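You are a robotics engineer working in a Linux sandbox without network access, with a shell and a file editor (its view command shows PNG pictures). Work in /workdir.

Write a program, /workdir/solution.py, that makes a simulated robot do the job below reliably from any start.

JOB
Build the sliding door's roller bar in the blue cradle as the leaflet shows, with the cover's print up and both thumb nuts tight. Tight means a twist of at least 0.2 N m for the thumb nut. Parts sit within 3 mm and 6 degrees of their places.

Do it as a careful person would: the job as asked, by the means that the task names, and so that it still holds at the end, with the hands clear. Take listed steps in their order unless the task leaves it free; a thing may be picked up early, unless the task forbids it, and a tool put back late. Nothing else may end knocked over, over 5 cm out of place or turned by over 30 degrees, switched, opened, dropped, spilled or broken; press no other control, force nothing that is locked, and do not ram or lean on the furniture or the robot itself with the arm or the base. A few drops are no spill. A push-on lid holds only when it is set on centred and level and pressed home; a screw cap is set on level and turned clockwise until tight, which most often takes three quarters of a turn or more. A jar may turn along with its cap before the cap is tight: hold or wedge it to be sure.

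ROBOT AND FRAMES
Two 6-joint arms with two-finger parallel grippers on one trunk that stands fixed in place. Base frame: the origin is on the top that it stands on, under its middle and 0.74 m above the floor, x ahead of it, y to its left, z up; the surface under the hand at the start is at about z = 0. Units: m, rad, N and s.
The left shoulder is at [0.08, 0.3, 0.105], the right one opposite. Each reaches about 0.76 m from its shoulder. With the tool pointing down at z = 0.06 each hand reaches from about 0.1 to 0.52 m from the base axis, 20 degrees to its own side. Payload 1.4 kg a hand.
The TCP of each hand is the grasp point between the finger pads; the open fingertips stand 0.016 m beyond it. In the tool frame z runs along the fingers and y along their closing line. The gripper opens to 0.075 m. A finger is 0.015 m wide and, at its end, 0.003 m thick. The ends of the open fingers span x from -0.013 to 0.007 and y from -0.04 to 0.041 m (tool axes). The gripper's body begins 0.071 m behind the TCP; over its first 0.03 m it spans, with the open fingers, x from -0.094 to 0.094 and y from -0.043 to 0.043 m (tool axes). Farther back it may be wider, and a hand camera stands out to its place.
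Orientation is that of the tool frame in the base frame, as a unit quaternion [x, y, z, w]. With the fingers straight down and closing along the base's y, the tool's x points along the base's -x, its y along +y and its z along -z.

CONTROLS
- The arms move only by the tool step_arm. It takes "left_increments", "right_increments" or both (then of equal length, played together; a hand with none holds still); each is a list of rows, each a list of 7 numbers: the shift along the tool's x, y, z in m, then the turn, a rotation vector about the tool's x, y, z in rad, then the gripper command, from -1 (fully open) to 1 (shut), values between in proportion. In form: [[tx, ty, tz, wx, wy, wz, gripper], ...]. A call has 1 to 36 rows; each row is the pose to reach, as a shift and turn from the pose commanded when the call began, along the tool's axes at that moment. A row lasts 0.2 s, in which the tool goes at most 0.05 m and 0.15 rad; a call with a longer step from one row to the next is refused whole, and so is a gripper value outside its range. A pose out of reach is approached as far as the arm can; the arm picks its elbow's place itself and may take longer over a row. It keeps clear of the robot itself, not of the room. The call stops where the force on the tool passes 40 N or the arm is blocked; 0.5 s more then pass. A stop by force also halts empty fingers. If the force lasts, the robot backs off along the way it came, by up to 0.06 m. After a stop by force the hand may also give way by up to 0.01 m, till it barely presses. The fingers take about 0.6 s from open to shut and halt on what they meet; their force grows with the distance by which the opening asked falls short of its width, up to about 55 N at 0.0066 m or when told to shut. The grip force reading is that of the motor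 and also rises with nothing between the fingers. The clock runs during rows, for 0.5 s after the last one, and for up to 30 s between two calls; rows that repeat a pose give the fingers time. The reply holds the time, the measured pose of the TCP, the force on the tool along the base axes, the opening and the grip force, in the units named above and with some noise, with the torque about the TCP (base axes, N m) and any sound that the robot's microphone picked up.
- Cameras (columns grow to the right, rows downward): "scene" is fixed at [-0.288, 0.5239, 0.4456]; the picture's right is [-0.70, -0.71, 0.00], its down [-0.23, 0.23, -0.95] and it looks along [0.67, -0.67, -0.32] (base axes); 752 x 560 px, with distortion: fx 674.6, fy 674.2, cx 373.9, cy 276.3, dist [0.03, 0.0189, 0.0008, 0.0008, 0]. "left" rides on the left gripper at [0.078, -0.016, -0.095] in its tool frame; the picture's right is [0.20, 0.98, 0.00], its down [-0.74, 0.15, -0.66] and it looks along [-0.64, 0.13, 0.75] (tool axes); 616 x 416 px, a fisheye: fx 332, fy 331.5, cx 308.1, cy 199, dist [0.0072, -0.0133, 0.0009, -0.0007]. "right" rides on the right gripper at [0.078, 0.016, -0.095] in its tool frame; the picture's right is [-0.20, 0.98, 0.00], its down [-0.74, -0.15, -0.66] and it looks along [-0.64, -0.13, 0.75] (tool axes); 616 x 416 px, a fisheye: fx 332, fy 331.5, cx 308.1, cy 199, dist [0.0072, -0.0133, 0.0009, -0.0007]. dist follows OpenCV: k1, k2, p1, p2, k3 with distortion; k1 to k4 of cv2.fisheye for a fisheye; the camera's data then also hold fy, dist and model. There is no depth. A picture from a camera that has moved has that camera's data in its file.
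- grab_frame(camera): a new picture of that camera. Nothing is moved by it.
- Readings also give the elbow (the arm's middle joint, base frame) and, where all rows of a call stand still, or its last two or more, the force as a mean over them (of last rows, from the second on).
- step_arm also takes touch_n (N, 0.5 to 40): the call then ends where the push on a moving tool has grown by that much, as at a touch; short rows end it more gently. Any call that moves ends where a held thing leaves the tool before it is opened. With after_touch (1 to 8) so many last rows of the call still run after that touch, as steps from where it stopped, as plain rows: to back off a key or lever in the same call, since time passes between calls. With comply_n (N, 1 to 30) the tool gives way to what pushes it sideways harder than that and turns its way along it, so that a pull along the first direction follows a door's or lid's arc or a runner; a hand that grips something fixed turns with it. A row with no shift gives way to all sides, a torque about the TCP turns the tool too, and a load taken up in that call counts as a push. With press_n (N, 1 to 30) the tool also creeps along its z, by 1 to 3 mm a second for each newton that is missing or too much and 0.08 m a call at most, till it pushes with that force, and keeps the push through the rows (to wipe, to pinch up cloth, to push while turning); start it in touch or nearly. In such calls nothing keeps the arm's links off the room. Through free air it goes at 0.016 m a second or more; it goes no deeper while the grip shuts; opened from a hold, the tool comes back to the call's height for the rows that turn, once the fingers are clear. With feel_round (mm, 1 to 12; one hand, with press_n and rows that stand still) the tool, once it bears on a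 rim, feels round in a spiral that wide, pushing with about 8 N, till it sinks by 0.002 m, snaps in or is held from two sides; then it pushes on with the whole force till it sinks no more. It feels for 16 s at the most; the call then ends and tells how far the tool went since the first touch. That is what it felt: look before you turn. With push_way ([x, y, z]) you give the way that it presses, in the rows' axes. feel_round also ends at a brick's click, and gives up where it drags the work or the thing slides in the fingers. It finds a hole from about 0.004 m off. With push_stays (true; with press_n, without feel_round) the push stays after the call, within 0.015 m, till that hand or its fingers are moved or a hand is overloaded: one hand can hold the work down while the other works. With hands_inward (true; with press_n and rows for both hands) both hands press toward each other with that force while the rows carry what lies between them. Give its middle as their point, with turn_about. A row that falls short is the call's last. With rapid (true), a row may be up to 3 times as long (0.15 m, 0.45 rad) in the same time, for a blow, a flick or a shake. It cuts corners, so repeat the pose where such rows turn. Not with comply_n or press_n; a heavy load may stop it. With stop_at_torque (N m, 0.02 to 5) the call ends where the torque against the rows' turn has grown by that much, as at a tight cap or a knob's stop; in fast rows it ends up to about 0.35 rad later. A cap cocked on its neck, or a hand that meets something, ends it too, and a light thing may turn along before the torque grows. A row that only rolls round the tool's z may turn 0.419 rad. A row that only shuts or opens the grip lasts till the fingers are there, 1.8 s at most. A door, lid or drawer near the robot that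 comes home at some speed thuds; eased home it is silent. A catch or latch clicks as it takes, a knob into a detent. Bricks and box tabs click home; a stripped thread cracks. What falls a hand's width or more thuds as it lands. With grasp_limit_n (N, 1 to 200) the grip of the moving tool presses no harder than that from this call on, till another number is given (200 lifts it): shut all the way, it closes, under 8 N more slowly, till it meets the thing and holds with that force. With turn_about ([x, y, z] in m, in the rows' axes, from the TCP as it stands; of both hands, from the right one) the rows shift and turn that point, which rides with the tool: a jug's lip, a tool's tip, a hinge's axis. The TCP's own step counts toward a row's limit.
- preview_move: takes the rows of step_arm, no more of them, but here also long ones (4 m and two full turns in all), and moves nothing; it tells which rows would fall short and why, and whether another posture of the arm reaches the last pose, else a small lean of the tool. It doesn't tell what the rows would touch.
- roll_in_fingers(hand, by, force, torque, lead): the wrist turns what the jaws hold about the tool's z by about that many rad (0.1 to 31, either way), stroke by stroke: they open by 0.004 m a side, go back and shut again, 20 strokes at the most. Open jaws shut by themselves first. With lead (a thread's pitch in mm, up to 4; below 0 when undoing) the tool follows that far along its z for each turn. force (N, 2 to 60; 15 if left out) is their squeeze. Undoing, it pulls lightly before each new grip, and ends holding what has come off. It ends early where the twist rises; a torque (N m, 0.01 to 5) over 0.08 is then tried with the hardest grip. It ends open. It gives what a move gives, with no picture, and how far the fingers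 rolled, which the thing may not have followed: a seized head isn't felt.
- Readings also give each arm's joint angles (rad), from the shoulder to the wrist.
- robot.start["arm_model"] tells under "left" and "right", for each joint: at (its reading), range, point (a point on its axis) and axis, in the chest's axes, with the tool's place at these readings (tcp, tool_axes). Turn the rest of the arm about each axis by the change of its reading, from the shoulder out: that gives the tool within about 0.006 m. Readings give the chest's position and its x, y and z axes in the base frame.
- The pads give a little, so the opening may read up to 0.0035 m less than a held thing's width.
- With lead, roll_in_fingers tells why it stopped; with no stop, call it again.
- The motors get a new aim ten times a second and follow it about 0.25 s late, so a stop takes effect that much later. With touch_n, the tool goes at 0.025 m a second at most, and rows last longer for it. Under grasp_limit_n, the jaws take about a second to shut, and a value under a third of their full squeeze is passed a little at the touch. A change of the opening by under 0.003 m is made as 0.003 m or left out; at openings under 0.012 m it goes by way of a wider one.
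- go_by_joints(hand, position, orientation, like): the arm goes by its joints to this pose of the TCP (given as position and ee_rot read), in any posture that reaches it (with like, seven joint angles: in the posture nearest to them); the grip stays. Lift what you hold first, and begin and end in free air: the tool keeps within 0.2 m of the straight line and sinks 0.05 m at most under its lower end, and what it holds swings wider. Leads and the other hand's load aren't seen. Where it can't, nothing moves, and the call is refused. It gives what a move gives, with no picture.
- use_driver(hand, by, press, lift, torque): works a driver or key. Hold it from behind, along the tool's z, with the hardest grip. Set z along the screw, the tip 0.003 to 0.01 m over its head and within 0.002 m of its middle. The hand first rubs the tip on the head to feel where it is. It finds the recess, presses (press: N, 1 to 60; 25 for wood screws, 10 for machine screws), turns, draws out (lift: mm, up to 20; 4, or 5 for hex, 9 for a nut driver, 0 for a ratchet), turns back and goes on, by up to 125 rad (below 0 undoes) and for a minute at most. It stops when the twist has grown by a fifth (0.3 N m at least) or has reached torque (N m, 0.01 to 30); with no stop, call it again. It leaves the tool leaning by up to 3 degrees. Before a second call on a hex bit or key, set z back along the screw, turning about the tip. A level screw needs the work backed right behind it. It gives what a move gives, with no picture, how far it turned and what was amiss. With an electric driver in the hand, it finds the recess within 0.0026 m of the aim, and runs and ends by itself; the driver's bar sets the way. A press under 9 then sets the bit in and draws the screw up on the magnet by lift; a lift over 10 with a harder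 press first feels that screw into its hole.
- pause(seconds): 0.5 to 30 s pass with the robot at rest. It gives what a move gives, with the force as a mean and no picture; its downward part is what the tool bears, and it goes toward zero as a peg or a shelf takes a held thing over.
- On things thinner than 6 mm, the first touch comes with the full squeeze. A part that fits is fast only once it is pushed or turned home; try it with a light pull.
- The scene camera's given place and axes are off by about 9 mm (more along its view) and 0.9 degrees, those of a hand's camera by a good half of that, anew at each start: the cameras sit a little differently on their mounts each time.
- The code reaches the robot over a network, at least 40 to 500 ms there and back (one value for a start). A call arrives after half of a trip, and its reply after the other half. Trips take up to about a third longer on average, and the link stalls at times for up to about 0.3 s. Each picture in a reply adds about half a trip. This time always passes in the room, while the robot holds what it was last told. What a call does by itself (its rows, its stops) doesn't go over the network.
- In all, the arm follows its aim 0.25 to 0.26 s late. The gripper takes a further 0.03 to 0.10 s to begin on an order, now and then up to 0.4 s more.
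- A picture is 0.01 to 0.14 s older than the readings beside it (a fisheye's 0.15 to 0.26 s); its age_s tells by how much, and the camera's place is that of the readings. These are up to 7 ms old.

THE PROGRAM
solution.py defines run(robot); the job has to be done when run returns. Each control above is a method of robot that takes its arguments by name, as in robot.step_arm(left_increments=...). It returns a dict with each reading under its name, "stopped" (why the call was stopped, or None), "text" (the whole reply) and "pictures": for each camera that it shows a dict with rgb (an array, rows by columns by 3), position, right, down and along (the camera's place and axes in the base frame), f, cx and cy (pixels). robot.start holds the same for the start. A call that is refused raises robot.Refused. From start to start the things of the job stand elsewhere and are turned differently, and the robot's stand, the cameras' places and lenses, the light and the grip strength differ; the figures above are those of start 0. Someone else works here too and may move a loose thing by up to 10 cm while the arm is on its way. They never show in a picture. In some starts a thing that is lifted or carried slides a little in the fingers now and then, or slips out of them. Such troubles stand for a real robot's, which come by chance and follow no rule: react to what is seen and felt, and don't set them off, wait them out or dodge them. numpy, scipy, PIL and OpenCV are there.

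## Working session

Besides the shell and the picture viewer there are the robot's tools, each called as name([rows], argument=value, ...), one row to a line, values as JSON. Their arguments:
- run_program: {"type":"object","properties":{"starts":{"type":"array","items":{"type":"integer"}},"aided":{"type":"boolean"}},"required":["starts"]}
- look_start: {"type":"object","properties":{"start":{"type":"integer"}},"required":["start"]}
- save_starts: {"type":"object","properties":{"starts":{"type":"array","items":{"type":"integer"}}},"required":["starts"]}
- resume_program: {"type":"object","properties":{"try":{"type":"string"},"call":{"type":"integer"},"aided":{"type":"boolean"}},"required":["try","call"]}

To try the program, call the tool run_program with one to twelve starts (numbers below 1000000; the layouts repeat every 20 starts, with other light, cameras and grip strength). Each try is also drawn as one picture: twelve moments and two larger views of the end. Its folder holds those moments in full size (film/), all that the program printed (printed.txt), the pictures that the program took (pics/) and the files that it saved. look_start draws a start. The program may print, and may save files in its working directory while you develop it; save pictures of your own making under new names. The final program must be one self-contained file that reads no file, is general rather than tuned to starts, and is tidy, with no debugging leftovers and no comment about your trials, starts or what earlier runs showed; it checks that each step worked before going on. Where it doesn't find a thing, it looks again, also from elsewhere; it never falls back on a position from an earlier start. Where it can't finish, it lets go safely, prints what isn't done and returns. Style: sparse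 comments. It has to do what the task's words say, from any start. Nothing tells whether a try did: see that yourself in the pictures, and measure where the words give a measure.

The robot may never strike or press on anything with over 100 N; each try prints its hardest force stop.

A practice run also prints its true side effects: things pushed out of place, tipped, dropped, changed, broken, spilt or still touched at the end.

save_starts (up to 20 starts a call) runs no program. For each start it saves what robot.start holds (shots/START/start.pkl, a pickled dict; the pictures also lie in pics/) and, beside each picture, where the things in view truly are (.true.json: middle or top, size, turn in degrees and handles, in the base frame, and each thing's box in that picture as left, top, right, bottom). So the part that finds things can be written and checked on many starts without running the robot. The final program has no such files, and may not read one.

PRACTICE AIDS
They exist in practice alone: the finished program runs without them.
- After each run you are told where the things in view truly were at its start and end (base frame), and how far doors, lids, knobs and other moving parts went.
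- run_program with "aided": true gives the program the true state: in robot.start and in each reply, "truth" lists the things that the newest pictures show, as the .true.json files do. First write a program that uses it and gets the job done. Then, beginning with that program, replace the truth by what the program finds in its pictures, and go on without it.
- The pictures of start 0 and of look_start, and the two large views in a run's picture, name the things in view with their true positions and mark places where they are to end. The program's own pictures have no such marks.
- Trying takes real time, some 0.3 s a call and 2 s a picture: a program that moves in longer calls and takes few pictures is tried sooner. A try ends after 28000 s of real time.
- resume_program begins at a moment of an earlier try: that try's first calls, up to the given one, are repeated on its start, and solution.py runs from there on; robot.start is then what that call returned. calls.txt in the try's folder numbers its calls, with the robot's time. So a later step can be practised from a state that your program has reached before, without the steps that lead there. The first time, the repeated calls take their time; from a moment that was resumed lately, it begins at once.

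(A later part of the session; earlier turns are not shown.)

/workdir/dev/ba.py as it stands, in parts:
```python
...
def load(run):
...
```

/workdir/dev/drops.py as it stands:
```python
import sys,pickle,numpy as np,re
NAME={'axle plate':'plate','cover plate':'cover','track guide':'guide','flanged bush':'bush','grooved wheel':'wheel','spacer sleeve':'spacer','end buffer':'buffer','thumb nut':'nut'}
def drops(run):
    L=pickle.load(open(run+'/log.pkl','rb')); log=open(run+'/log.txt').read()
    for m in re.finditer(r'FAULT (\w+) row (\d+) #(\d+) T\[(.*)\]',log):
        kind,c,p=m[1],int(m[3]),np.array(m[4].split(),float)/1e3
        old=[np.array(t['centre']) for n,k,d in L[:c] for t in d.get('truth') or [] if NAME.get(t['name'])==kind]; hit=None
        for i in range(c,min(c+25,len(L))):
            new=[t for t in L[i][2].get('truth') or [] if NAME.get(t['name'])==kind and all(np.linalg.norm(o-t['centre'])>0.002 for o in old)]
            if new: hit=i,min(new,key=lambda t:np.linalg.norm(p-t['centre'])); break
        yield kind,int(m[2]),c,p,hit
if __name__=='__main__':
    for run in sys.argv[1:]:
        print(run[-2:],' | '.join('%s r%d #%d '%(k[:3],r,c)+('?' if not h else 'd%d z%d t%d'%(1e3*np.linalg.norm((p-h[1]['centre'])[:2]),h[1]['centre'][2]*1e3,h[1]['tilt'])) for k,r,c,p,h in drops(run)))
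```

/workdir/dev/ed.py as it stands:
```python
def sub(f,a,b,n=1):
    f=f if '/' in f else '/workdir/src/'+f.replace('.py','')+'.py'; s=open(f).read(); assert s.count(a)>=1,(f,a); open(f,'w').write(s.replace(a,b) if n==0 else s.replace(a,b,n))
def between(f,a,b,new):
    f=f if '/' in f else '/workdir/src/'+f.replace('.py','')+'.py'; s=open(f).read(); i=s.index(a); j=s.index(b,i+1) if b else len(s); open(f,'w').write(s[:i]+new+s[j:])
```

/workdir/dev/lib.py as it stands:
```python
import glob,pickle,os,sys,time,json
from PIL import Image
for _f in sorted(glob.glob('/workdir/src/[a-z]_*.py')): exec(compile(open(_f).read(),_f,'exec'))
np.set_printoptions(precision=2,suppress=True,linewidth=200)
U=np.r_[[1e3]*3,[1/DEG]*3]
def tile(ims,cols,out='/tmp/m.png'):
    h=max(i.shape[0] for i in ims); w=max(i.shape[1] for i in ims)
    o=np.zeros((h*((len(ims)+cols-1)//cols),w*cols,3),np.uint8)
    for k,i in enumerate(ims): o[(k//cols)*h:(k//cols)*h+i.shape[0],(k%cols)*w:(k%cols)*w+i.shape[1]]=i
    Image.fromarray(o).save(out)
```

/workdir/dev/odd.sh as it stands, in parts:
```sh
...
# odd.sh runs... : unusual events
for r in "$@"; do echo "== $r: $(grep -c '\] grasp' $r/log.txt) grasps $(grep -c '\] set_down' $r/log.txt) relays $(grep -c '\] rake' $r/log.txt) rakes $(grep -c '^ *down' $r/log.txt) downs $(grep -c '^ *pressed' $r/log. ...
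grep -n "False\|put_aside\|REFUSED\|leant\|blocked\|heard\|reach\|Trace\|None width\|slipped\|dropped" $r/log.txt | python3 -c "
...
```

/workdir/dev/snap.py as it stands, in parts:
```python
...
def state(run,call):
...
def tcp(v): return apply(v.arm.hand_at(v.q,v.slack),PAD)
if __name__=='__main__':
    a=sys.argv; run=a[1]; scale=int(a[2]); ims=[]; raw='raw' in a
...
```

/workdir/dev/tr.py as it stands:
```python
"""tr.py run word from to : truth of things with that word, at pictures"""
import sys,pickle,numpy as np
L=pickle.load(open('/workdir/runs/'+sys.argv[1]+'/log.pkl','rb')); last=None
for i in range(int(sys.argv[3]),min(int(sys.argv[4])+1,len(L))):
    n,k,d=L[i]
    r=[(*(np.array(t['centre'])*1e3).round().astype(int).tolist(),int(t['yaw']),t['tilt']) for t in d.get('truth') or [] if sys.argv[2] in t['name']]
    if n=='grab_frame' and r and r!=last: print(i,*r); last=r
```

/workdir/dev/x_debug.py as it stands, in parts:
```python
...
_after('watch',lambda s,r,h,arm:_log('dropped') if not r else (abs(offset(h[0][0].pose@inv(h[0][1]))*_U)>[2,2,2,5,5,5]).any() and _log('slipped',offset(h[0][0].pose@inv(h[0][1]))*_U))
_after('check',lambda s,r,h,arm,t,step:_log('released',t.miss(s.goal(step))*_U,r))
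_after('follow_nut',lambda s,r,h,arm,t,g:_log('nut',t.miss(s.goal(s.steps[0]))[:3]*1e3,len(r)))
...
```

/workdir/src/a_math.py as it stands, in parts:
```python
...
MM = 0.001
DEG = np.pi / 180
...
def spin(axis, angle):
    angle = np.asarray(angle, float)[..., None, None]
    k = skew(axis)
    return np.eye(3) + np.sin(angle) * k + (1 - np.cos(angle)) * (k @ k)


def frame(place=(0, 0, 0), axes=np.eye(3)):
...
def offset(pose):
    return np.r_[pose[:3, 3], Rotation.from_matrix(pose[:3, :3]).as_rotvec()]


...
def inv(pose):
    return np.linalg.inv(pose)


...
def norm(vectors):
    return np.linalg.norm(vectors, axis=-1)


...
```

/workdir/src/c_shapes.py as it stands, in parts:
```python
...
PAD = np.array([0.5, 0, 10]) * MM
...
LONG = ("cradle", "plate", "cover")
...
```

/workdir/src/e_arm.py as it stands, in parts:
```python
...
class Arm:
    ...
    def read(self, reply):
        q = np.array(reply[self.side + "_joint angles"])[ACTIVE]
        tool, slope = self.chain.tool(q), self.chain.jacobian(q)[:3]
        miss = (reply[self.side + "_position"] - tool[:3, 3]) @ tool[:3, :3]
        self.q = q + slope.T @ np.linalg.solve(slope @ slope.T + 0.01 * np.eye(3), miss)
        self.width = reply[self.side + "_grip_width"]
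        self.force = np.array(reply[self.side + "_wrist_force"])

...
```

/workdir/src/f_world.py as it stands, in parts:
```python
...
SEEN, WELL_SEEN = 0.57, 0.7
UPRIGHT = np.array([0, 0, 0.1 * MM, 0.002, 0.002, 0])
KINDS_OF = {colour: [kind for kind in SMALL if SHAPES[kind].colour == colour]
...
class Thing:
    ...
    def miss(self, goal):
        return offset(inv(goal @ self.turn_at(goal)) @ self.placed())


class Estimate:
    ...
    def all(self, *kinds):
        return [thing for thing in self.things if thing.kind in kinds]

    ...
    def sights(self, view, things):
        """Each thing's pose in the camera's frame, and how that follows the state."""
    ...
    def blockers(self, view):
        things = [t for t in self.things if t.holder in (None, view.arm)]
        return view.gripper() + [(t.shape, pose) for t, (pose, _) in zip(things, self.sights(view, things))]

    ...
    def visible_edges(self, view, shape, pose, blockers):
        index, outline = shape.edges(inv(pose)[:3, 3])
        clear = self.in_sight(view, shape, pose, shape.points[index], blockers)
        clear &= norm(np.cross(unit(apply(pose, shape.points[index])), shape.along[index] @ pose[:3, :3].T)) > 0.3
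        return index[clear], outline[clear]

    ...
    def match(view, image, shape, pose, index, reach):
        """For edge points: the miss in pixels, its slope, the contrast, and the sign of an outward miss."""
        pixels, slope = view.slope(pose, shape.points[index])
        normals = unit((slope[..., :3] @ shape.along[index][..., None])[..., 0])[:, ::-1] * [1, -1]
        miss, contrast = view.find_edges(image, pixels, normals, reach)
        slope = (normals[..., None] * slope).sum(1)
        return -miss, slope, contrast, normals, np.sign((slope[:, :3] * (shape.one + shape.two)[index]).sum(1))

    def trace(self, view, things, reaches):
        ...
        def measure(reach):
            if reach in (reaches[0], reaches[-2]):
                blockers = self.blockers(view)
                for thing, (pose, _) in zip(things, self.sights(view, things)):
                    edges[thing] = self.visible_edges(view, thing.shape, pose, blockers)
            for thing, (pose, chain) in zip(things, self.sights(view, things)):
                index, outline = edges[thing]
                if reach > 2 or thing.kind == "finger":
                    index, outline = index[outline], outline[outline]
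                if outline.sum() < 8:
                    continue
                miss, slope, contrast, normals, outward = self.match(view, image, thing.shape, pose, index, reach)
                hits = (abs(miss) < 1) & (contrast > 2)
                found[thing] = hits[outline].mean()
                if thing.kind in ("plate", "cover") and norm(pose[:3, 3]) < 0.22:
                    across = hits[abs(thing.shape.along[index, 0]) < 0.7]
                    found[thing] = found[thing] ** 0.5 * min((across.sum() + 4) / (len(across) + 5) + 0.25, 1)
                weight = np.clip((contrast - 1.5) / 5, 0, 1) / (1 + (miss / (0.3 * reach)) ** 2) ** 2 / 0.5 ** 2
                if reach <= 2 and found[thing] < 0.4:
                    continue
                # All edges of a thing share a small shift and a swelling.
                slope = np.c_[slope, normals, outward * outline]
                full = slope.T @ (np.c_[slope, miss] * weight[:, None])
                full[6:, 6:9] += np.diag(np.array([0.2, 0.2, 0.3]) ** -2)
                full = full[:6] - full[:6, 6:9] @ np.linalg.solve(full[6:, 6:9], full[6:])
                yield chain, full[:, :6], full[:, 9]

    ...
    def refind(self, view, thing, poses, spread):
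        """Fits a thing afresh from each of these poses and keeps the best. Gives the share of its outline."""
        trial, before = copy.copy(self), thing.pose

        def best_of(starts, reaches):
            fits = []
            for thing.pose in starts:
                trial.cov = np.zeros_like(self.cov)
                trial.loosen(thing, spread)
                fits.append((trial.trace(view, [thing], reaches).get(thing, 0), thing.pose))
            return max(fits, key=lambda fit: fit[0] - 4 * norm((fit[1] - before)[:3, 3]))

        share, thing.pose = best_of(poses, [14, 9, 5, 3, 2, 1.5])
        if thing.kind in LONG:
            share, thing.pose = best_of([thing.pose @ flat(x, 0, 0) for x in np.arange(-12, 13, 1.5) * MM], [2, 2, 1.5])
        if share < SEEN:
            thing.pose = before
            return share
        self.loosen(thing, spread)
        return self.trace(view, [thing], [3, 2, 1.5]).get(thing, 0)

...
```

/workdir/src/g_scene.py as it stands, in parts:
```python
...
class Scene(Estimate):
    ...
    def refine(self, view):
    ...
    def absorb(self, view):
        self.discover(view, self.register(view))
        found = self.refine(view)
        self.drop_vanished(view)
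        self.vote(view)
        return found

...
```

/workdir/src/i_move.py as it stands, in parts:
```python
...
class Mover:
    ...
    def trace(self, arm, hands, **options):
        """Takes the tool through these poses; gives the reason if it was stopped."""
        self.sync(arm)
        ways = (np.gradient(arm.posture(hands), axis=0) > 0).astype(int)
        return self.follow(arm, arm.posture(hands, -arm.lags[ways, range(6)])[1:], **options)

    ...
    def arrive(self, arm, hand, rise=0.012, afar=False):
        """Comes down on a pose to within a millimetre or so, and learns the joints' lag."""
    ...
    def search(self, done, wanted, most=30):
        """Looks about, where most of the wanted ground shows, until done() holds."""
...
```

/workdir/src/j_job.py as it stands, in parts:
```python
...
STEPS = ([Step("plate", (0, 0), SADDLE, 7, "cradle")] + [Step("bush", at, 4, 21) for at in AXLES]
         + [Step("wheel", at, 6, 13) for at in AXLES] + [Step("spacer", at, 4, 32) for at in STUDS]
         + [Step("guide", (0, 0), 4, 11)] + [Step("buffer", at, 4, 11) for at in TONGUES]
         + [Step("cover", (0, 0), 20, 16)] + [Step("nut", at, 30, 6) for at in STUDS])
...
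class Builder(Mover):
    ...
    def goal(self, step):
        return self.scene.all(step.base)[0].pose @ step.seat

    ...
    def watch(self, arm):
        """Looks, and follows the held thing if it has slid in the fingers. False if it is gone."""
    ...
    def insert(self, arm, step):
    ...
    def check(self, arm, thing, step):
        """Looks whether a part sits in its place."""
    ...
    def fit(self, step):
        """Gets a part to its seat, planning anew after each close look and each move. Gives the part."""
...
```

View /tmp/m.png

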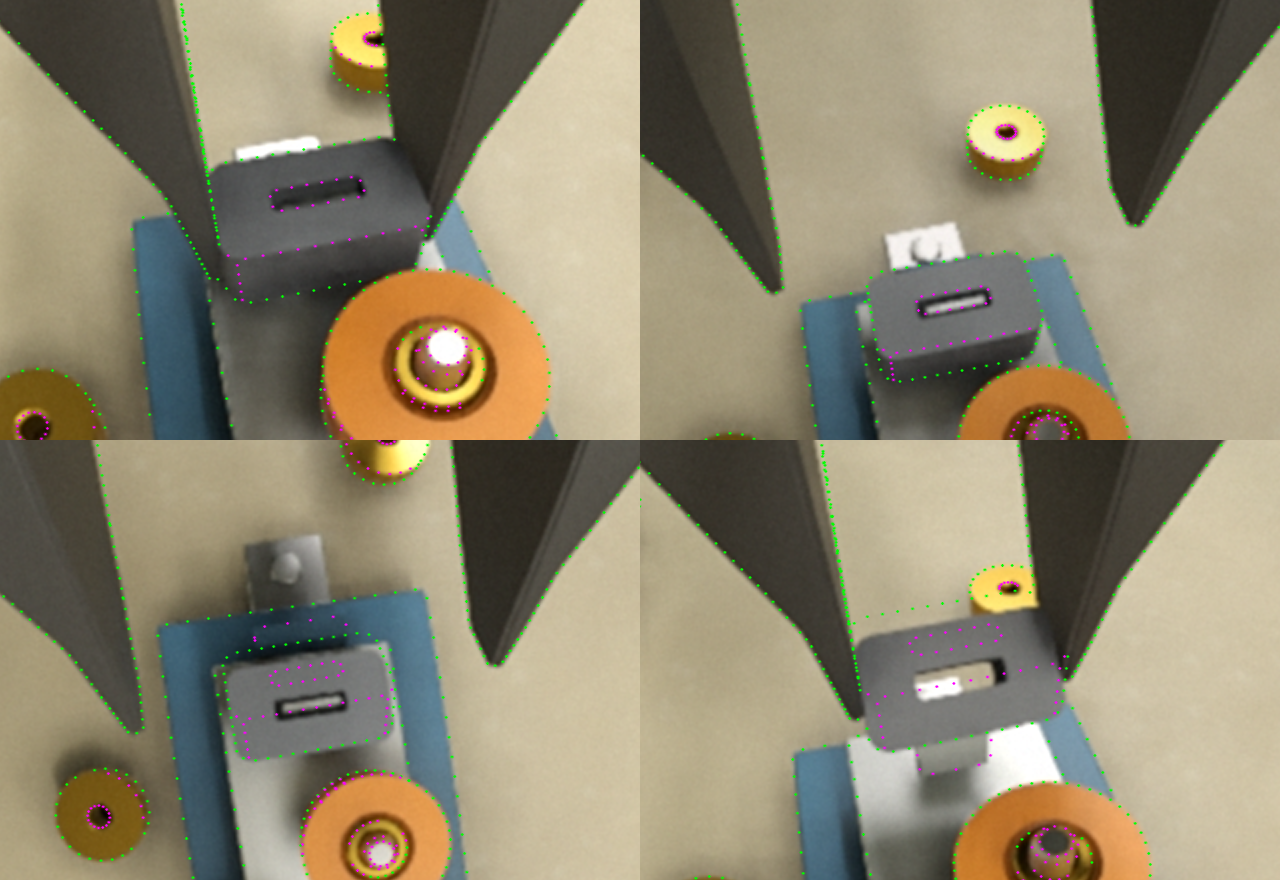

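```bash
cd /workdir && cat > dev/t43.py <<'E'
"""collect check / held / sight looks -> /tmp/looks.pkl index; stats of outline, marks, inner shares"""
from snap import *
import re
def looks(run):
    lines=open(run+'/log.txt').read().split('\n'); last=None
    for i,l in enumerate(lines):
        m=re.search(r'look \w -> .* #(\d+) jump',l)
        if m: last=int(m[1])
        m=re.search(r'\] fit (\w+)@',l)
        if m: kind=m[1]; step=l.split('fit ')[1]
        if 'released' in l and 'True' in l: yield 'check',kind,last
        if l.strip().startswith('hover'): yield 'hover',kind,last
        if '] grasp' in l: yield 'sight',kind,last
def subject(W,v,kind):
    return min(W.all(kind),key=lambda t:0 if t.holder else norm((t.pose[:3,3]-tcp(v))[:2]))
if __name__=='__main__':
    R=collections.defaultdict(list)
    for run in sys.argv[1:]:
        for what,kind,c in looks(run):
            if kind in LONG: continue
            W,v=state(run,c); t=subject(W,v,kind); W.refine(v); (pose,_),=W.sights(v,[t])
            i,o=W.visible_edges(v,t.shape,pose,W.blockers(v)); miss,_,con=W.match(v,v.rgb.astype(np.float32),t.shape,pose,i,1.5)[:3]
            h=(abs(miss)<1)&(con>2); m=t.shape.solid[i]<0
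            R[kind,what].append((h[o].mean(),h[m].mean() if m.sum()>3 else np.nan,h[~o&~m].mean() if (~o&~m).sum()>3 else np.nan,h.mean(),o.sum(),m.sum(),(~o&~m).sum()))
    for k in sorted(R):
        a=np.array(R[k]); print(k,len(a),*[n+str(np.nanpercentile(a[:,j],[0,10,50]).round(2)) for j,n in enumerate(('out','mark','inner','all'))],np.median(a[:,4:],0))
E
OMP_NUM_THREADS=1 python3 dev/t43.py runs/031* runs/032_start1{20,24,27,29,37,38,39}
```

```text
('buffer', 'check') 34 out[0.54 0.78 0.9 ] mark[0.62 0.75 0.94] inner[0.   0.55 0.65] all[0.44 0.73 0.85] [46.5 16.  21.5]
('buffer', 'hover') 35 out[0.81 0.86 0.92] mark[0.94 1.   1.  ] inner[0.04 0.12 0.3 ] all[0.61 0.69 0.75] [36. 16. 23.]
('buffer', 'sight') 43 out[0.23 0.91 0.98] mark[0.19 1.   1.  ] inner[0.   0.46 0.61] all[0.16 0.85 0.89] [48. 16. 22.]
('bush', 'check') 68 out[0.93 0.96 1.  ] mark[0.   0.2  0.67] inner[0.5  0.62 0.74] all[0.68 0.75 0.84] [28.  6. 36.]
('bush', 'hover') 69 out[0.82 0.94 1.  ] mark[0.19 0.5  0.75] inner[0.3  0.48 0.62] all[0.55 0.69 0.76] [18. 16. 24.]
('bush', 'sight') 77 out[0.19 0.94 1.  ] mark[0.12 0.5  0.75] inner[0.25 0.51 0.66] all[0.2  0.73 0.8 ] [34. 16. 36.]
('guide', 'check') 17 out[0.97 0.98 1.  ] mark[0.88 0.94 1.  ] inner[0.44 0.49 0.58] all[0.8  0.84 0.87] [56. 16. 33.]
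('guide', 'hover') 17 out[0.91 0.96 0.98] mark[0.88 0.95 1.  ] inner[0.4  0.42 0.64] all[0.74 0.77 0.85] [42. 16. 39.]
('guide', 'sight') 21 out[0.04 0.93 1.  ] mark[0.19 1.   1.  ] inner[0.06 0.43 0.59] all[0.07 0.82 0.86] [56. 16. 32.]
('nut', 'check') 20 out[0.87 0.87 0.97] mark[0.12 0.24 0.44] inner[0.89 0.89 1.  ] all[0.67 0.74 0.78] [30. 16.  9.]
('nut', 'hover') 20 out[0.76 0.86 0.95] mark[0.06 0.12 0.25] inner[0.88 0.88 0.89] all[0.64 0.65 0.69] [22. 16.  9.]
('nut', 'sight') 20 out[0.9  0.93 1.  ] mark[0.25 0.25 0.44] inner[0.22 0.66 0.88] all[0.62 0.73 0.8 ] [30. 16.  9.]
('spacer', 'check') 34 out[0.97 0.98 1.  ] mark[0.   0.   0.25] inner[0.4  0.59 0.78] all[0.74 0.78 0.82] [29.  8.  9.]
('spacer', 'hover') 34 out[0.86 1.   1.  ] mark[0.19 0.44 0.78] inner[0.   0.57 0.86] all[0.49 0.66 0.87] [15. 16.  7.]
('spacer', 'sight') 39 out[0.09 1.   1.  ] mark[0.06 0.68 0.94] inner[0.1  0.6  0.78] all[0.08 0.85 0.93] [34. 16.  9.]
('wheel', 'check') 68 out[1. 1. 1.] mark[0.   0.   0.29] inner[0.36 0.38 0.48] all[0.62 0.68 0.71] [57. 10. 50.]
('wheel', 'hover') 69 out[0.9  0.93 0.98] mark[0.08 0.2  0.25] inner[0.26 0.34 0.47] all[0.49 0.53 0.6 ] [42. 24. 53.]
('wheel', 'sight') 71 out[0.1  0.98 1.  ] mark[0.04 0.25 0.33] inner[0.19 0.46 0.55] all[0.17 0.66 0.71] [57. 24. 50.]
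```

```bash
cd /workdir && cat > dev/t44.py <<'E'
"""stress: forced refind at check looks (false alarms), and made-up slides at hover looks"""
from t43 import *
rng=np.random.default_rng(1); bad=collections.Counter(); n=collections.Counter()
class B(Builder):
    def __init__(s,W,v): s.scene,s.view,s.arms=W,v,W.arms
    def look(s,arm): r=s.scene.absorb(s.view); return {t:min(x,s.cap) for t,x in r.items()}
for run in sys.argv[2:]:
    for what,kind,c in looks(run):
        if what=='sight' or kind not in sys.argv[1]: continue
        W,v=state(run,c); t=subject(W,v,kind); b=B(W,v); n[kind,what]+=1
        if what=='check':
            b.cap=0.6; step=min([s for s in STEPS if s.kind==kind],key=lambda s:norm((b.goal(s)-t.pose)[:3,3]))
            if not b.check(v.arm,t,step): bad[kind,what]+=1; print(run[-3:],c,kind,(t.miss(b.goal(step))*U).round(1))
        else:
            b.cap=1; true=t.pose; k=np.r_[rng.uniform(-8,8,2)*MM,rng.uniform(-20,20)*DEG]
            t.pose=frame(PAD+k[:2]@[X,Z],spin(Y,k[2]))@frame(-PAD)@true; b.watch(v.arm); e=offset(inv(true)@t.pose)*U; e[5]*=t.shape.sided
            if norm(e[:3])>2.5 or norm(e[3:])>6: bad[kind,what]+=1; print(run[-3:],c,kind,'slide',(k*[1e3,1e3,57]).round(),e.round(1))
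print({k:(bad[k],n[k]) for k in sorted(n)})
E
export OMP_NUM_THREADS=1; (python3 dev/t44.py buffer,guide,bush,wheel,spacer,nut runs/031_start10* runs/031_start112 > /tmp/a.txt 2>&1 &) ; python3 dev/t44.py buffer,guide,bush,wheel,spacer,nut runs/031_start11[013469] > /tmp/b.txt 2>&1; sleep 5; cat /tmp/a.txt /tmp/b.txt | cut -c1-400
```

```text
102 350 nut [ 0.8 -1.  -0.3 -7.2 -5.2 -0.3]
105 96 bush slide [-6.  5.  7.] [ 1.3  0.7 -2.9 -2.5  6.6  0. ]
105 135 bush slide [-5. -7. 14.] [ -0.   -0.2   2.9  -4.9 -17.7  -0. ]
105 237 spacer slide [ 6. -1.  4.] [-0.5  0.6  0.   6.8  3.7 -0. ]
105 280 spacer [ 1.8  0.2  2.  -0.2  0.7  0. ]
105 331 buffer slide [ 5. -7. 13.] [-10.2  -0.    5.4  -0.    9.6  -0.1]
108 111 bush slide [-6.  2. -5.] [ 1.4  1.6 -1.6 -0.3  0.4 -0. ]
108 146 bush slide [ 4.  2. -3.] [-0.4  1.4  0.4 29.   8.   0. ]
108 253 spacer slide [-1.  3. -2.] [ 0.5  1.8 -1.9  1.1 -0.2 -0. ]
108 572 nut [  0.1  -0.9   1.4 -10.8  -2.   -0.2]
112 100 bush slide [ -0.  -5. -15.] [-0.2 -0.7  2.4  5.6 -2.2  0. ]
112 233 spacer slide [2. 3. 1.] [-0.5 -0.2 -1.3 -3.6 13.5 -0. ]
112 306 buffer slide [-2.  2. -5.] [ 2.   0.  -2.   0.  -4.7  0. ]
112 351 buffer [-1.5 -1.2  1.  -6.2 -0.1 -4.2]
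{('buffer', 'check'): (1, 8), ('buffer', 'hover'): (2, 9), ('bush', 'check'): (0, 16), ('bush', 'hover'): (5, 16), ('guide', 'check'): (0, 4), ('guide', 'hover'): (0, 4), ('nut', 'check'): (2, 8), ('nut', 'hover'): (0, 8), ('spacer', 'check'): (1, 8), ('spacer', 'hover'): (3, 8), ('wheel', 'check'): (0, 16), ('wheel', 'hover'): (0, 17)}
110 86 bush slide [  0.   7. -14.] [ 1.3 -0.6 -3.8  5.2  5.5 -0. ]
110 103 bush slide [ 7. -3. -3.] [ -0.8   0.3   3.6  -6.9 -12.9   0. ]
110 120 bush slide [ 5. -1.  2.] [-0.8 -0.7  3.1  1.8 -7.9  0. ]
110 138 bush slide [-8.  4.  2.] [ 0.3  0.7 -2.6 -2.4  4.  -0. ]
110 360 nut [ 1.1 -1.7 -0.6 -9.4 -7.5 -0.6]
111 81 bush slide [ 0.  0. 10.] [-1.  -1.   0.3 -6.9  6.7  0. ]
111 98 bush slide [-6.  5.  7.] [ 0.9  3.4 -5.2 -6.7  1.7  0. ]
111 133 bush slide [ 5. -5. 12.] [ 0.9 -1.   3.2  6.   3.8 -0. ]
111 170 bush slide [-5. -7. 14.] [ -0.2   0.4  -4.6 -12.9 -22.1   0. ]
111 278 spacer slide [ 6. -1.  4.] [-0.9 -0.6 -0.4 -9.6  9.2  0. ]
113 83 bush slide [ 3. -5. -4.] [-1.4 -1.3  4.   3.5 -3.4 -0. ]
113 118 bush slide [-6.  2. -5.] [ 0.9  1.6 -2.3  6.8 -1.9 -0. ]
113 245 spacer slide [ 3. -6. -5.] [-2.9  1.6  4.4 -3.  -5.  -0. ]
113 345 buffer [ 1.8 -0.1  0.6  1.9 -7.3 -2.1]
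113 381 nut [ 1.1 -1.6 -0.3 -8.2 -6.8 -0.5]
113 484 nut slide [ 8.  4. 12.] [ 1.2  1.6 -1.6  5.2 -2.9  0. ]
113 491 nut [ 1.6  1.6 -0.6  6.9 -6.5  0.4]
114 100 bush slide [  3.   0. -17.] [  1.    0.3   0.3   4.1 -15.    0. ]
114 139 bush slide [ 0.  5. -8.] [ 0.8 -0.4 -3.8 -4.5 -7.9  0. ]
114 146 bush [  0.1   0.3  -1.4  -0.1 -13.7  -0. ]
114 230 spacer slide [ 5. -2. 19.] [-9.4  0.1  6.8 -0.5 25.2  0. ]
114 321 buffer slide [-2.  2. -5.] [ 2.  -0.  -2.  -0.  -4.7 -0. ]
116 87 bush slide [  4.  -1. -12.] [-0.1 -0.   1.  -1.1 -6.2  0. ]
116 160 bush slide [2. 5. 5.] [ -0.7   0.6  -5.2  -5.6 -15.1  -0. ]
116 328 buffer [ 0.2  1.   2.4  5.2  3.9 -2.1]
116 357 buffer slide [-7. -5.  7.] [ 2.8 -0.1 -1.1 -0.3 40.4  0. ]
119 71 bush slide [  3.  -4. -15.] [ -0.7  -0.4   3.3   7.2 -12.2  -0. ]
119 92 bush slide [ -7.  -5. -12.] [ 2.4  1.  -5.  -0.1  2.5 -0. ]
119 136 bush slide [7. 5. 7.] [ 2.7 -1.3 -6.6  5.4 14.3 -0. ]
119 154 wheel slide [  6.   7. -19.] [  5.1   0.2  -0.5   0.4 -44.7   0. ]
{('buffer', 'check'): (2, 12), ('buffer', 'hover'): (2, 12), ('bush', 'check'): (1, 24), ('bush', 'hover'): (17, 24), ('guide', 'check'): (0, 6), ('guide', 'hover'): (0, 6), ('nut', 'check'): (3, 12), ('nut', 'hover'): (1, 12), ('spacer', 'check'): (0, 12), ('spacer', 'hover'): (3, 12), ('wheel', 'check'): (0, 24), ('wheel', 'hover'): (1, 24)}
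```

```bash
cd /workdir && cat > dev/slides.py <<'E'
"""real slides: true tilt of a held thing vs hand pitch change; logs 'slipped'/'refound'"""
import sys,pickle,re,numpy as np
from drops import NAME
for run in sys.argv[1:]:
    try: L=pickle.load(open(run+'/log.pkl','rb'))
    except Exception: continue
    out=[]; seen=False; g=0
    for l in open(run+'/log.txt'):
        m=re.search(r'\] fit (\w+)@',l)
        if m: kind=m[1]
        if '] grasp' in l: seen=False; k=0; g+=1
        m=re.search(r'look \w -> .* #(\d+) jump.* slid \[([^]]*)\]',l)
        if m:
            c=int(m[1]); k+=1; s=np.array(m[2].split(),float)
            T=[t for t in L[c][2].get('truth') or [] if NAME.get(t['name'])==kind]; t=max(T,key=lambda t:t['tilt'])['tilt'] if T else -1
            if (t>4 or np.abs(s[:3]).max()>1.5) and not seen: out.append('%s#%d/%d t%d %s'%(kind,c,k,t,s[[0,2,4]].round().astype(int).tolist())); seen=True
        m=re.search(r'slipped \[([^]]*)\]',l)
        if m and seen!=2: out.append(('' if seen else '%s#%d t%d'%(kind,c,t))+'>%s'%np.array(m[1].split(),float)[[0,2,4]].round().astype(int).tolist()); seen=2
    if out: print(run[5:],g,' '.join(out).replace(', ',',')[:330])
E
python3 dev/slides.py runs/02[078]* runs/031* runs/032*
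```

```text
020_start46 13 plate#59/1 t1 [0,-2,-2] bush#308/3 t5 [0,0,0] bush#411/6 t5 [0,0,0] bush#517/1 t103 [0,0,-1]
027_start41 6 plate#62/1 t3 [2,-1,1]
027_start47 18 buffer#325/4 t24 [2,1,12] buffer#359/1 t7 [1,1,-2]
027_start51 20 bush#162/1 t1 [2,1,0]
027_start55 4 plate#62/1 t1 [1,3,2]
028_start67 22 wheel#192/1 t1 [2,0,0]
031_start113 19 guide#295/1 t1 [2,0,0]
032_start120 20 plate#69 t3>[0,-2,-2] cover#392/1 t179 [0,0,0]
032_start124 23 wheel#226/1 t1 [-2,-1,-1] >[-2,1,-1] cover#565/1 t179 [0,0,0] cover#592/1 t179 [0,0,0]
032_start126 26 bush#202 t2>[5,-1,-12] buffer#432/1 t43 [1,0,1] >[-4,2,22] buffer#509/1 t90 [-1,-1,0] >[-4,-1,13] buffer#568/1 t90 [-1,-1,0] >[-5,0,14] buffer#659/1 t90 [-1,-1,0] >[-5,0,14] buffer#708/1 t90 [0,0,0] >[6,-3,-17] buffer#816/1 t90 [-1,-1,0] >[-5,-1,13] buffer#875/1 t90 [-1,0,0] >[1,-3,-1]
032_start129 21 plate#62 t1>[3,-2,0]
032_start137 23 spacer#298/1 t0 [-2,-1,-1] buffer#343 t0>[5,1,-19] cover#460/1 t176 [0,0,1] cover#479/1 t180 [0,0,0]
032_start139 18 plate#61 t1>[2,-1,0]
```

```bash
cd /workdir && grep -h "refound" runs/02[78]*/log.txt | python3 -c "
import sys,re
for l in sys.stdin:
    v=[float(x) for x in re.findall(r'-?\d+\.?\d*',l.split('refound')[1])]
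    if max(map(abs,v[:3]))>2 or max(map(abs,v[3:6]))>5: print(re.sub(' +',' ',l.strip()))"; for a in "126 202" "137 343" "124 226"; do set -- $a; n=$(grep -n "#$2 jump" runs/032_start$1/log.txt | cut -d: -f1); echo "== $a"; sed -n "$((n-4)),$((n+12))p" runs/032_start$1/log.txt | sed 's/jump \[[^]]*\]//; s/  */ /g' | cut -c1-130; done
```

```text
refound [ 2.2 0.1 -1.7 0.3 0.9 0.6] 0.934
refound [ 6.5 0.2 -2. 0.4 -23.5 0. ] 0.842
refound [-5.7 -0.2 5.1 -0. 23.8 0. ] 0.895
refound [-1.8 -0.1 2.4 -0.3 -0.3 0.3] 0.861
refound [-3.5 -0. 6.9 0.1 6.8 0.2] 0.914
refound [-5.9 -0.1 2.1 -0.5 -1.8 0.5] 1
refound [ 2.3 0.1 0.4 0.7 -1.4 0.1] 1
refound [ 0.3 0. 2.1 -0.5 -1. -0.6] 1
refound [ 0.8 -0. 5.5 -0.3 -0.5 0.3] 0.977
refound [ 0.1 -0.1 3.2 0.1 1.6 -0.2] 0.815
refound [-11.1 -0.1 -2.2 -0.1 25.6 0.3] 0.48
refound [ 2.2 0.3 -0.8 0.1 -2.1 -0. ] 1
refound [-0.7 -0.2 -2.2 0. 0.8 0.2] 0.809
refound [-0.3 0.1 2.6 -0.6 0.3 0. ] 1
refound [ 4.7 0.1 5.5 0. -0.1 0.6] 1
== 126 202
 look R -> {bush:0.75 plate:0.85 cradle:0.71} #198 slid [-0.1 0. 0.2 -0.1 -1.2 0. ]
 arrive R T[ 318 -357 75] -> True miss [ 1.6 0.5 0.2 0.1 -0. -0.2]
 look R -> {bush:0.85 plate:0.85 cradle:0.65} #200 slid [-0.1 -0. -0.1 0.1 -0.6 0. ]
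 arrive R T[ 318 -357 75] -> True miss [ 0.7 0.7 -0.3 -0. -0.3 -0.1]
 look R -> {bush:0.55 plate:0.87 cradle:0.55} #202 slid [ 0.3 0. 0. -0. -0.3 0. ]
 refind bush(held) -> 0.9 
 slipped [ 5.1 0.5 -1.4 0.8 -12.5 0.4]
 hover [-0.8 0.4 25.4 12.6 2.6 -0.3]
 #203 step_arm {'touch_n': 12} F [-1.4, -0.6, 1.7] T 0.01 w 0.013 | stopped in row 19 (right hand): the force on the tool changed 
 down [-0.6 -0.7 15.3 0.3 -0.3 0. ]
 pressed [ 0.9 -4.2 1. -0.6 -0.3 -0. ]
 look R -> {bush:0.29 cradle:0.71 plate:0.86} #207 slid [ 0. -0. -0. 0. -0. 0.]
 refind bush(held) -> 0.923 
 arrive R T[ 321 -358 71] -> True miss [-1.5 1.3 -0.2 -0.1 0.3 0.1]
 look R -> {bush:0.95 plate:0.76 cradle:0.91} #210 slid [-0.4 -0. 0.9 -0.2 -1.4 -0.2]
 arrive R T[ 322 -357 72] -> True miss [-0.4 -0.8 -0.2 -0. -0.1 -0.1]
 look R -> {bush:1.00 plate:0.78 cradle:0.96} #212 slid [-0.1 0. 0.1 -0.1 -0.3 0. ]
== 137 343
 arrive L T[521 253 63] -> True miss [-0.1 -1. -0.1 0.3 0.2 -0.2]
 look L -> {buffer:0.94 wheel:0.91 plate:0.80} #340 slid [ 0. 0. -0.1 -0. -0.1 -0. ]
 hover [-0.7 -0.5 14. -0.3 0. 0.2]
 down [ 1.1 2. -0.2 0.1 -0.3 0.2]
 look L -> {buffer:0.69 wheel:0.96 cradle:0.86} #343 slid [ 0.1 -0. -0. 0. -0.1 -0. ]
 refind buffer(held) -> 0.857 
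 slipped [ 5. -0.3 1.3 0.4 -18.7 -0.1]
 look L -> {buffer:0.76 wheel:1.00 plate:0.80} #347 
 released [-0.1 0.5 0. -0.1 -0. 0. ] True
 -> True 
 -> buffer[523 255 28] 
[950 #347] fit buffer@[142 0]
 plan buffer@[142 0] -> (8.17 buffer[526 508 0] L 21 T[524 506 21] T[375 375 0]) pitch 18 lean 0 width 22
 arrive L T[524 506 56] afar=True -> True miss [ 1. 0.5 0. -0.1 0.1 -0.1]
 look L -> {buffer:1.00} #350 
 plan buffer@[142 0] -> (8.12 buffer[525 509 0] L 21 T[523 507 21] T[375 375 0]) pitch 18 lean 0 width 22
 [959 #350] grasp (8.12 buffer[525 509 0] L 21 T[523 507 21] T[375 375 0])
== 124 226
 arrive R T[ 603 -257 19] 0.018 -> True miss [-0.8 -0.9 -0.6 -0.1 0.1 0. ]
 -> wheel(held) width 34.3
 [478 #224] insert R wheel@[105 -10]
 arrive R T[ 487 -229 78] afar=True -> True miss [ 0.7 -0.6 -2.4 0. 0.3 0.1]
 look R -> {wheel:0.86 plate:0.82 bush:0.96} #226 slid [-1.7 0.1 -0.6 -0.2 -0.7 0.1]
 refind wheel(held) -> 0.925 
 slipped [-2.4 -0.2 0.9 0. -0.8 0.4]
 arrive R T[ 484 -230 64] -> True miss [-0.4 0.4 -0.2 0. -0. -0.1]
 look R -> {wheel:0.97 bush:0.87 plate:0.85} #228 slid [-0.1 0.1 0.1 -0.2 -0.1 0.1]
 hover [-0.2 0.6 15.7 0.1 -0.1 0. ]
 down [ 0.5 -1.4 -0.6 -0.4 -0.2 -0. ]
 look R -> {wheel:0.97 cradle:0.30 plate:0.74} #231 slid [ 0. -0. 0. 0. 0.1 0. ]
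 look R -> {plate:0.78 wheel:1.00 cradle:0.54} #235 
 released [-0.1 -0.5 0.1 0. -0.4 -0. ] True
 -> True 
 -> wheel[ 492 -228 30] 
[500 #235] fit spacer@[-75 12]
```

```bash
cd /workdir && cat > dev/t44.py <<'E'
"""stress: forced refind at check looks (false alarms), made-up slides at hover/down looks"""
from t43 import *
exec(os.environ.get('SET',''))
bad=collections.Counter(); n=collections.Counter(); V=os.environ.get('V','')
class B(Builder):
    def __init__(s,W,v): s.scene,s.view,s.arms=W,v,W.arms
    def look(s,arm): r=s.scene.refine(s.view); return {t:min(x,s.cap) for t,x in r.items()}
def job(run):
  out=[]; rng=np.random.default_rng(int(run[-3:])); had=collections.Counter()
  for what,kind,c in looks(run):
    if what=='sight' or kind not in sys.argv[1]: continue
    had[what,kind]+=1
    if kind=='wheel' and had[what,kind]>1: continue
    for mode in ['check'] if what=='check' else ['none','slide','turn']:
        W,v=state(run,c); t=subject(W,v,kind); b=B(W,v); b.cap=0.6
        if what=='check':
            step=min([s for s in STEPS if s.kind==kind],key=lambda s:norm((b.goal(s)-t.pose)[:3,3]))
            f=not b.check(v.arm,t,step); e=t.miss(b.goal(step))*U; k=np.zeros(3)
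        else:
            true=t.pose; k=np.r_[rng.uniform((-4,-8),(4,0))*MM*(mode!='none'),rng.choice([-1,1])*rng.uniform(10,25)*DEG*(mode=='turn')]; b.cap=0.6 if mode=='none' else 1
            t.pose=frame(PAD+k[:2]@[X,Z],spin(Y,k[2]))@frame(-PAD)@true; b.watch(v.arm); e=offset(inv(true)@t.pose)*U; e[5]*=t.shape.sided
            f=norm(e[:2])>1.5 or abs(e[2])>2.5 or norm(e[3:])>7
        out.append((kind,mode,int(f)))
        if f and mode in V: print(run[-3:],c,kind,mode,(k*[1e3,1e3,57]).round(),e.round(1))
  return out
import multiprocessing as mp
for o in mp.Pool(2).map(job,sys.argv[2:],1):
    for k,m,f in o: n[k,m]+=1; bad[k,m]+=f
for m in('check','none','slide','turn'): print(m,' '.join('%s %d/%d'%(k,bad[k,mm],n[k,mm]) for k,mm in sorted(n) if mm==m))
E
export OMP_NUM_THREADS=1; time python3 dev/t44.py buffer,guide,bush,wheel,spacer,nut runs/031*
```

```text
check buffer 4/20 bush 3/40 guide 0/10 nut 5/20 spacer 1/20 wheel 0/10
none buffer 0/21 bush 0/40 guide 0/10 nut 3/20 spacer 0/20 wheel 0/10
slide buffer 2/21 bush 12/40 guide 0/10 nut 0/20 spacer 11/20 wheel 0/10
turn buffer 4/21 bush 17/40 guide 1/10 nut 4/20 spacer 9/20 wheel 0/10
real	6m36.142s
user	12m46.793s
sys	0m3.120s
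```

```bash
cd /workdir && python3 - <<'E'
import sys; sys.path.insert(0,'dev')
from ed import *
sub('f_world','''                found[thing] = hits[outline].mean()
''','''                found[thing], slot = hits[outline].mean(), hits[thing.shape.solid[index] < 0]
                thing.quality = hits.mean()
                if thing.kind in ("buffer", "guide") and len(slot) > 8:
                    found[thing] = 0.6 * found[thing] + 0.4 * slot.mean()
''')
sub('f_world','''                fits.append((trial.trace(view, [thing], reaches).get(thing, 0), thing.pose))
            return max(fits, key=lambda fit: fit[0] - 4 * norm((fit[1] - before)[:3, 3]))
''','''                fits.append((trial.trace(view, [thing], reaches).get(thing, 0), thing.pose, getattr(thing, 'quality', 0)))
            return max(fits, key=lambda fit: fit[0] * (1 - QW) + QW * fit[2] - norm(offset(inv(before) @ fit[1]).reshape(2, 3)) @ PEN)[:2]
''')
sub('f_world','UPRIGHT = ','QW, PEN = 0, (4, 0.4)\nUPRIGHT = ')
E
export OMP_NUM_THREADS=1; for s in "QW=0" "QW=0.6"; do echo $s; SET="$s" timeout 290 python3 dev/t44.py buffer,bush,spacer runs/031_start1{02,05,08,10,12,13} runs/032_start126 ; done
```

```text
QW=0
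QW=0.6
```

```bash
cd /workdir && pkill -f t44.py; sleep 1; ps aux --sort=-%cpu | head -5 | cut -c1-150; export OMP_NUM_THREADS=1; (for s in "QW=0" "QW=0.6"; do echo $s; SET="$s;cv2.setNumThreads(0)" python3 dev/t44.py buffer,bush,spacer runs/031_start1{02,05,08,10,12,13} ; done > /tmp/a.txt 2>&1 &) ; sleep 420; cat /tmp/a.txt
```

```text
USER       PID %CPU %MEM    VSZ   RSS TTY      STAT START   TIME COMMAND
root       449  0.4  0.0      0     0 ?        I    07:02   0:51 [kdamond.0]
root         1  0.4  0.3  65140 13060 ?        S<Ll 07:02   0:50 /process_api --firecracker-init --addr 0.0.0.0:2024 --max-ws-buffer-size 32768 --bloc
643       2023  0.0  0.0   7664  1148 ?        Sl   07:05   0:01 line_io_tools/binary_backend --uid 1000 --gid 1000 --startup-timeout 60 --env {"AWS_C
QW=0
check buffer 0/12 bush 0/24 spacer 1/12
none buffer 0/13 bush 2/24 spacer 0/12
slide buffer 0/13 bush 0/24 spacer 1/12
turn buffer 3/13 bush 12/24 spacer 9/12
QW=0.6
check buffer 0/12 bush 0/24 spacer 1/12
none buffer 0/13 bush 2/24 spacer 0/12
slide buffer 0/13 bush 0/24 spacer 1/12
turn buffer 3/13 bush 12/24 spacer 9/12
```

```bash
cd /workdir && export OMP_NUM_THREADS=1; for s in "lib.QW=0.6" "lib.QW=1;lib.PEN=(4,0.25)"; do echo $s; SET="import lib;$s;cv2.setNumThreads(0)" python3 dev/t44.py buffer,bush,spacer runs/031_start1{02,05,08,10,12,13} ; done
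```

```text
lib.QW=0.6
check buffer 0/12 bush 3/24 spacer 1/12
none buffer 0/13 bush 0/24 spacer 0/12
slide buffer 0/13 bush 1/24 spacer 1/12
turn buffer 4/13 bush 9/24 spacer 1/12
lib.QW=1;lib.PEN=(4,0.25)
check buffer 1/12 bush 5/24 spacer 4/12
none buffer 0/13 bush 2/24 spacer 0/12
slide buffer 0/13 bush 1/24 spacer 1/12
turn buffer 5/13 bush 8/24 spacer 0/12
```

```bash
cd /workdir && python3 - <<'E'
import sys; sys.path.insert(0,'dev')
from ed import *
sub('f_world','''                thing.quality = hits.mean()
''','')
between('f_world','''                fits.append((trial.trace''','''        share, thing.pose = best_of(poses''','''                fits.append((trial.trace(view, [thing], reaches).get(thing, 0), thing.pose))
            return max(fits, key=lambda fit: fit[0] - norm(offset(inv(before) @ fit[1]).reshape(2, 3)) @ (4, 0.4))

''')
sub('f_world','QW, PEN = 0, (4, 0.4)\n','')
E
cat > dev/sk.sh <<'E'
#!/bin/bash
# sk.sh run from to : skeleton of the log between calls
awk -v a=$2 -v b=$3 '{if(match($0,/#[0-9]+/)) c=substr($0,RSTART+1,RLENGTH-1)+0; if(c>=a&&c<=b) print}' runs/$1/log.txt | grep -v "travel.*True\|arrive.*True\|-> True\|-> None $\|hover\|touch_n" | grep -v "look .*#[0-9]* jump \[[^]]*\]\( slid [^]]*\]\)\?$" | sed 's/jump \[[^]]*\]//; s/slid \[[^]]*\]//; s/  */ /g; s/ -> {[^}]*}//' | cut -c1-${W:-120} | uniq | head -${N:-40}
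E
chmod +x dev/sk.sh; N=36 dev/sk.sh 032_start138 378 616
```

```text
 [1061 #380] insert R cover@[0 0]
 FAULT cover row 18 #381 T[278 -75 82]
 dropped
 -> False 
 plan cover@[0 0] -> (10.7 cover[ 262 -152 0] L -11 T[ 274 -174 14] T[207 -57 0]) pitch 0 lean 40
 plan cover@[0 0] -> (12.8 cover[ 262 -152 0] R 159 T[ 262 -171 17] None) pitch 0 lean 0 width 46
 plan cover@[0 0] -> (10.9 cover[ 262 -152 0] L -11 T[ 274 -174 14] T[207 -57 0]) pitch 0 lean 40
 plan cover@[0 0] -> (12.8 cover[ 262 -152 0] R 159 T[ 262 -172 17] None) pitch 0 lean 0 width 46
 plan cover@[0 0] -> (13.4 cover[ 262 -153 0] L 35 T[ 262 -150 18] T[150 -50 0]) pitch 18 lean 0 width 46
 plan cover@[0 0] -> (10.8 cover[ 262 -152 0] L -11 T[ 274 -174 14] T[207 -57 0]) pitch 0 lean 40
 plan cover@[0 0] -> (11.3 cover[ 262 -152 0] R 32 T[ 262 -154 18] None) pitch -10 lean 0 width 46
 plan cover@[0 0] -> (10.9 cover[ 262 -152 0] L -11 T[ 274 -174 14] T[207 -57 0]) pitch 0 lean 40
 plan cover@[0 0] -> (9.93 cover[ 262 -152 0] R 48 T[ 262 -153 18] None) pitch 10 lean 0 width 46
 plan cover@[0 0] -> (10.9 cover[ 262 -152 0] L -11 T[ 274 -174 14] T[207 -57 0]) pitch 0 lean 40
 plan cover@[0 0] -> (9.48 cover[ 262 -152 0] R 47 T[ 262 -152 17] None) pitch 0 lean 0 width 46
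 plan cover@[0 0] -> (10.9 cover[ 262 -152 0] L -11 T[ 274 -174 14] T[207 -56 0]) pitch 0 lean 40
 plan cover@[0 0] -> (9.48 cover[ 262 -152 0] R 47 T[ 262 -152 17] None) pitch 0 lean 0 width 46
 plan cover@[0 0] -> (10.9 cover[ 263 -151 0] L -11 T[ 274 -173 14] T[208 -56 0]) pitch 0 lean 40
 plan cover@[0 0] -> (9.48 cover[ 262 -152 0] R 47 T[ 262 -152 17] None) pitch 0 lean 0 width 46
 plan cover@[0 0] -> (10.9 cover[ 262 -152 0] L -11 T[ 274 -173 14] T[207 -56 0]) pitch 0 lean 40
 look L #462 new ['nut[ 313 -555 0]'] gone ['nut[ 313 -559 0]']
 plan cover@[0 0] -> (9.48 cover[ 262 -152 0] R 47 T[ 262 -151 17] None) pitch 0 lean 0 width 46
 plan cover@[0 0] -> (10.9 cover[ 262 -152 0] L -11 T[ 274 -173 14] T[207 -56 0]) pitch 0 lean 40
 plan cover@[0 0] -> (9.48 cover[ 262 -152 0] R 47 T[ 262 -151 17] None) pitch 0 lean 0 width 46
[1513 #478] fit cover@[0 0]
 plan cover@[0 0] -> (10.9 cover[ 263 -151 0] L -11 T[ 274 -173 14] T[208 -56 0]) pitch 0 lean 40
 plan cover@[0 0] -> (9.48 cover[ 262 -152 0] R 47 T[ 262 -151 17] None) pitch 0 lean 0 width 46
 plan cover@[0 0] -> (10.9 cover[ 263 -151 0] L -11 T[ 274 -173 14] T[208 -56 0]) pitch 0 lean 40
 plan cover@[0 0] -> (9.48 cover[ 262 -152 0] R 47 T[ 262 -151 17] None) pitch 0 lean 0 width 46
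 plan cover@[0 0] -> (11 cover[ 263 -151 0] L -11 T[ 274 -173 13] T[208 -56 0]) pitch 0 lean 40
 plan cover@[0 0] -> (9.48 cover[ 262 -151 0] R 47 T[ 262 -151 17] None) pitch 0 lean 0 width 46
 plan cover@[0 0] -> (11 cover[ 263 -151 0] L -11 T[ 274 -173 13] T[208 -56 0]) pitch 0 lean 40
 plan cover@[0 0] -> (9.48 cover[ 262 -152 0] R 47 T[ 262 -151 17] None) pitch 0 lean 0 width 46
 plan cover@[0 0] -> (11 cover[ 263 -151 0] L -11 T[ 274 -173 13] T[208 -56 0]) pitch 0 lean 40
 plan cover@[0 0] -> (9.48 cover[ 262 -151 0] R 47 T[ 262 -151 17] None) pitch 0 lean 0 width 46
 plan cover@[0 0] -> (11 cover[ 263 -151 0] L -11 T[ 274 -173 13] T[208 -56 0]) pitch 0 lean 40
```

```bash
cd /workdir && python3 dev/tr.py 032_start120 rest 0 402; echo; python3 dev/tr.py 032_start135 rest 0 425 | head -12; python3 dev/tr.py 032_start135 wheel 0 100 | cut -c1-150| head -12;  echo; python3 dev/tr.py 032_start137 rest 380 493
```

```text
48 (457, 29, 7, -99, 0)
62 (464, 0, 7, -102, 0)

262 (480, -215, 7, -89, 0)
279 (373, 45, 7, -96, 0)
304 (480, -215, 7, -89, 0)
6 (249, -59, 6, -50, 0) (249, -228, 6, -85, 0) (471, 7, 6, 44, 0) (160, -94, 6, 92, 0)
56 (249, -59, 6, -50, 0) (249, -228, 6, -85, 0) (423, -348, -734, 22, 0) (160, -94, 6, 92, 0)
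```

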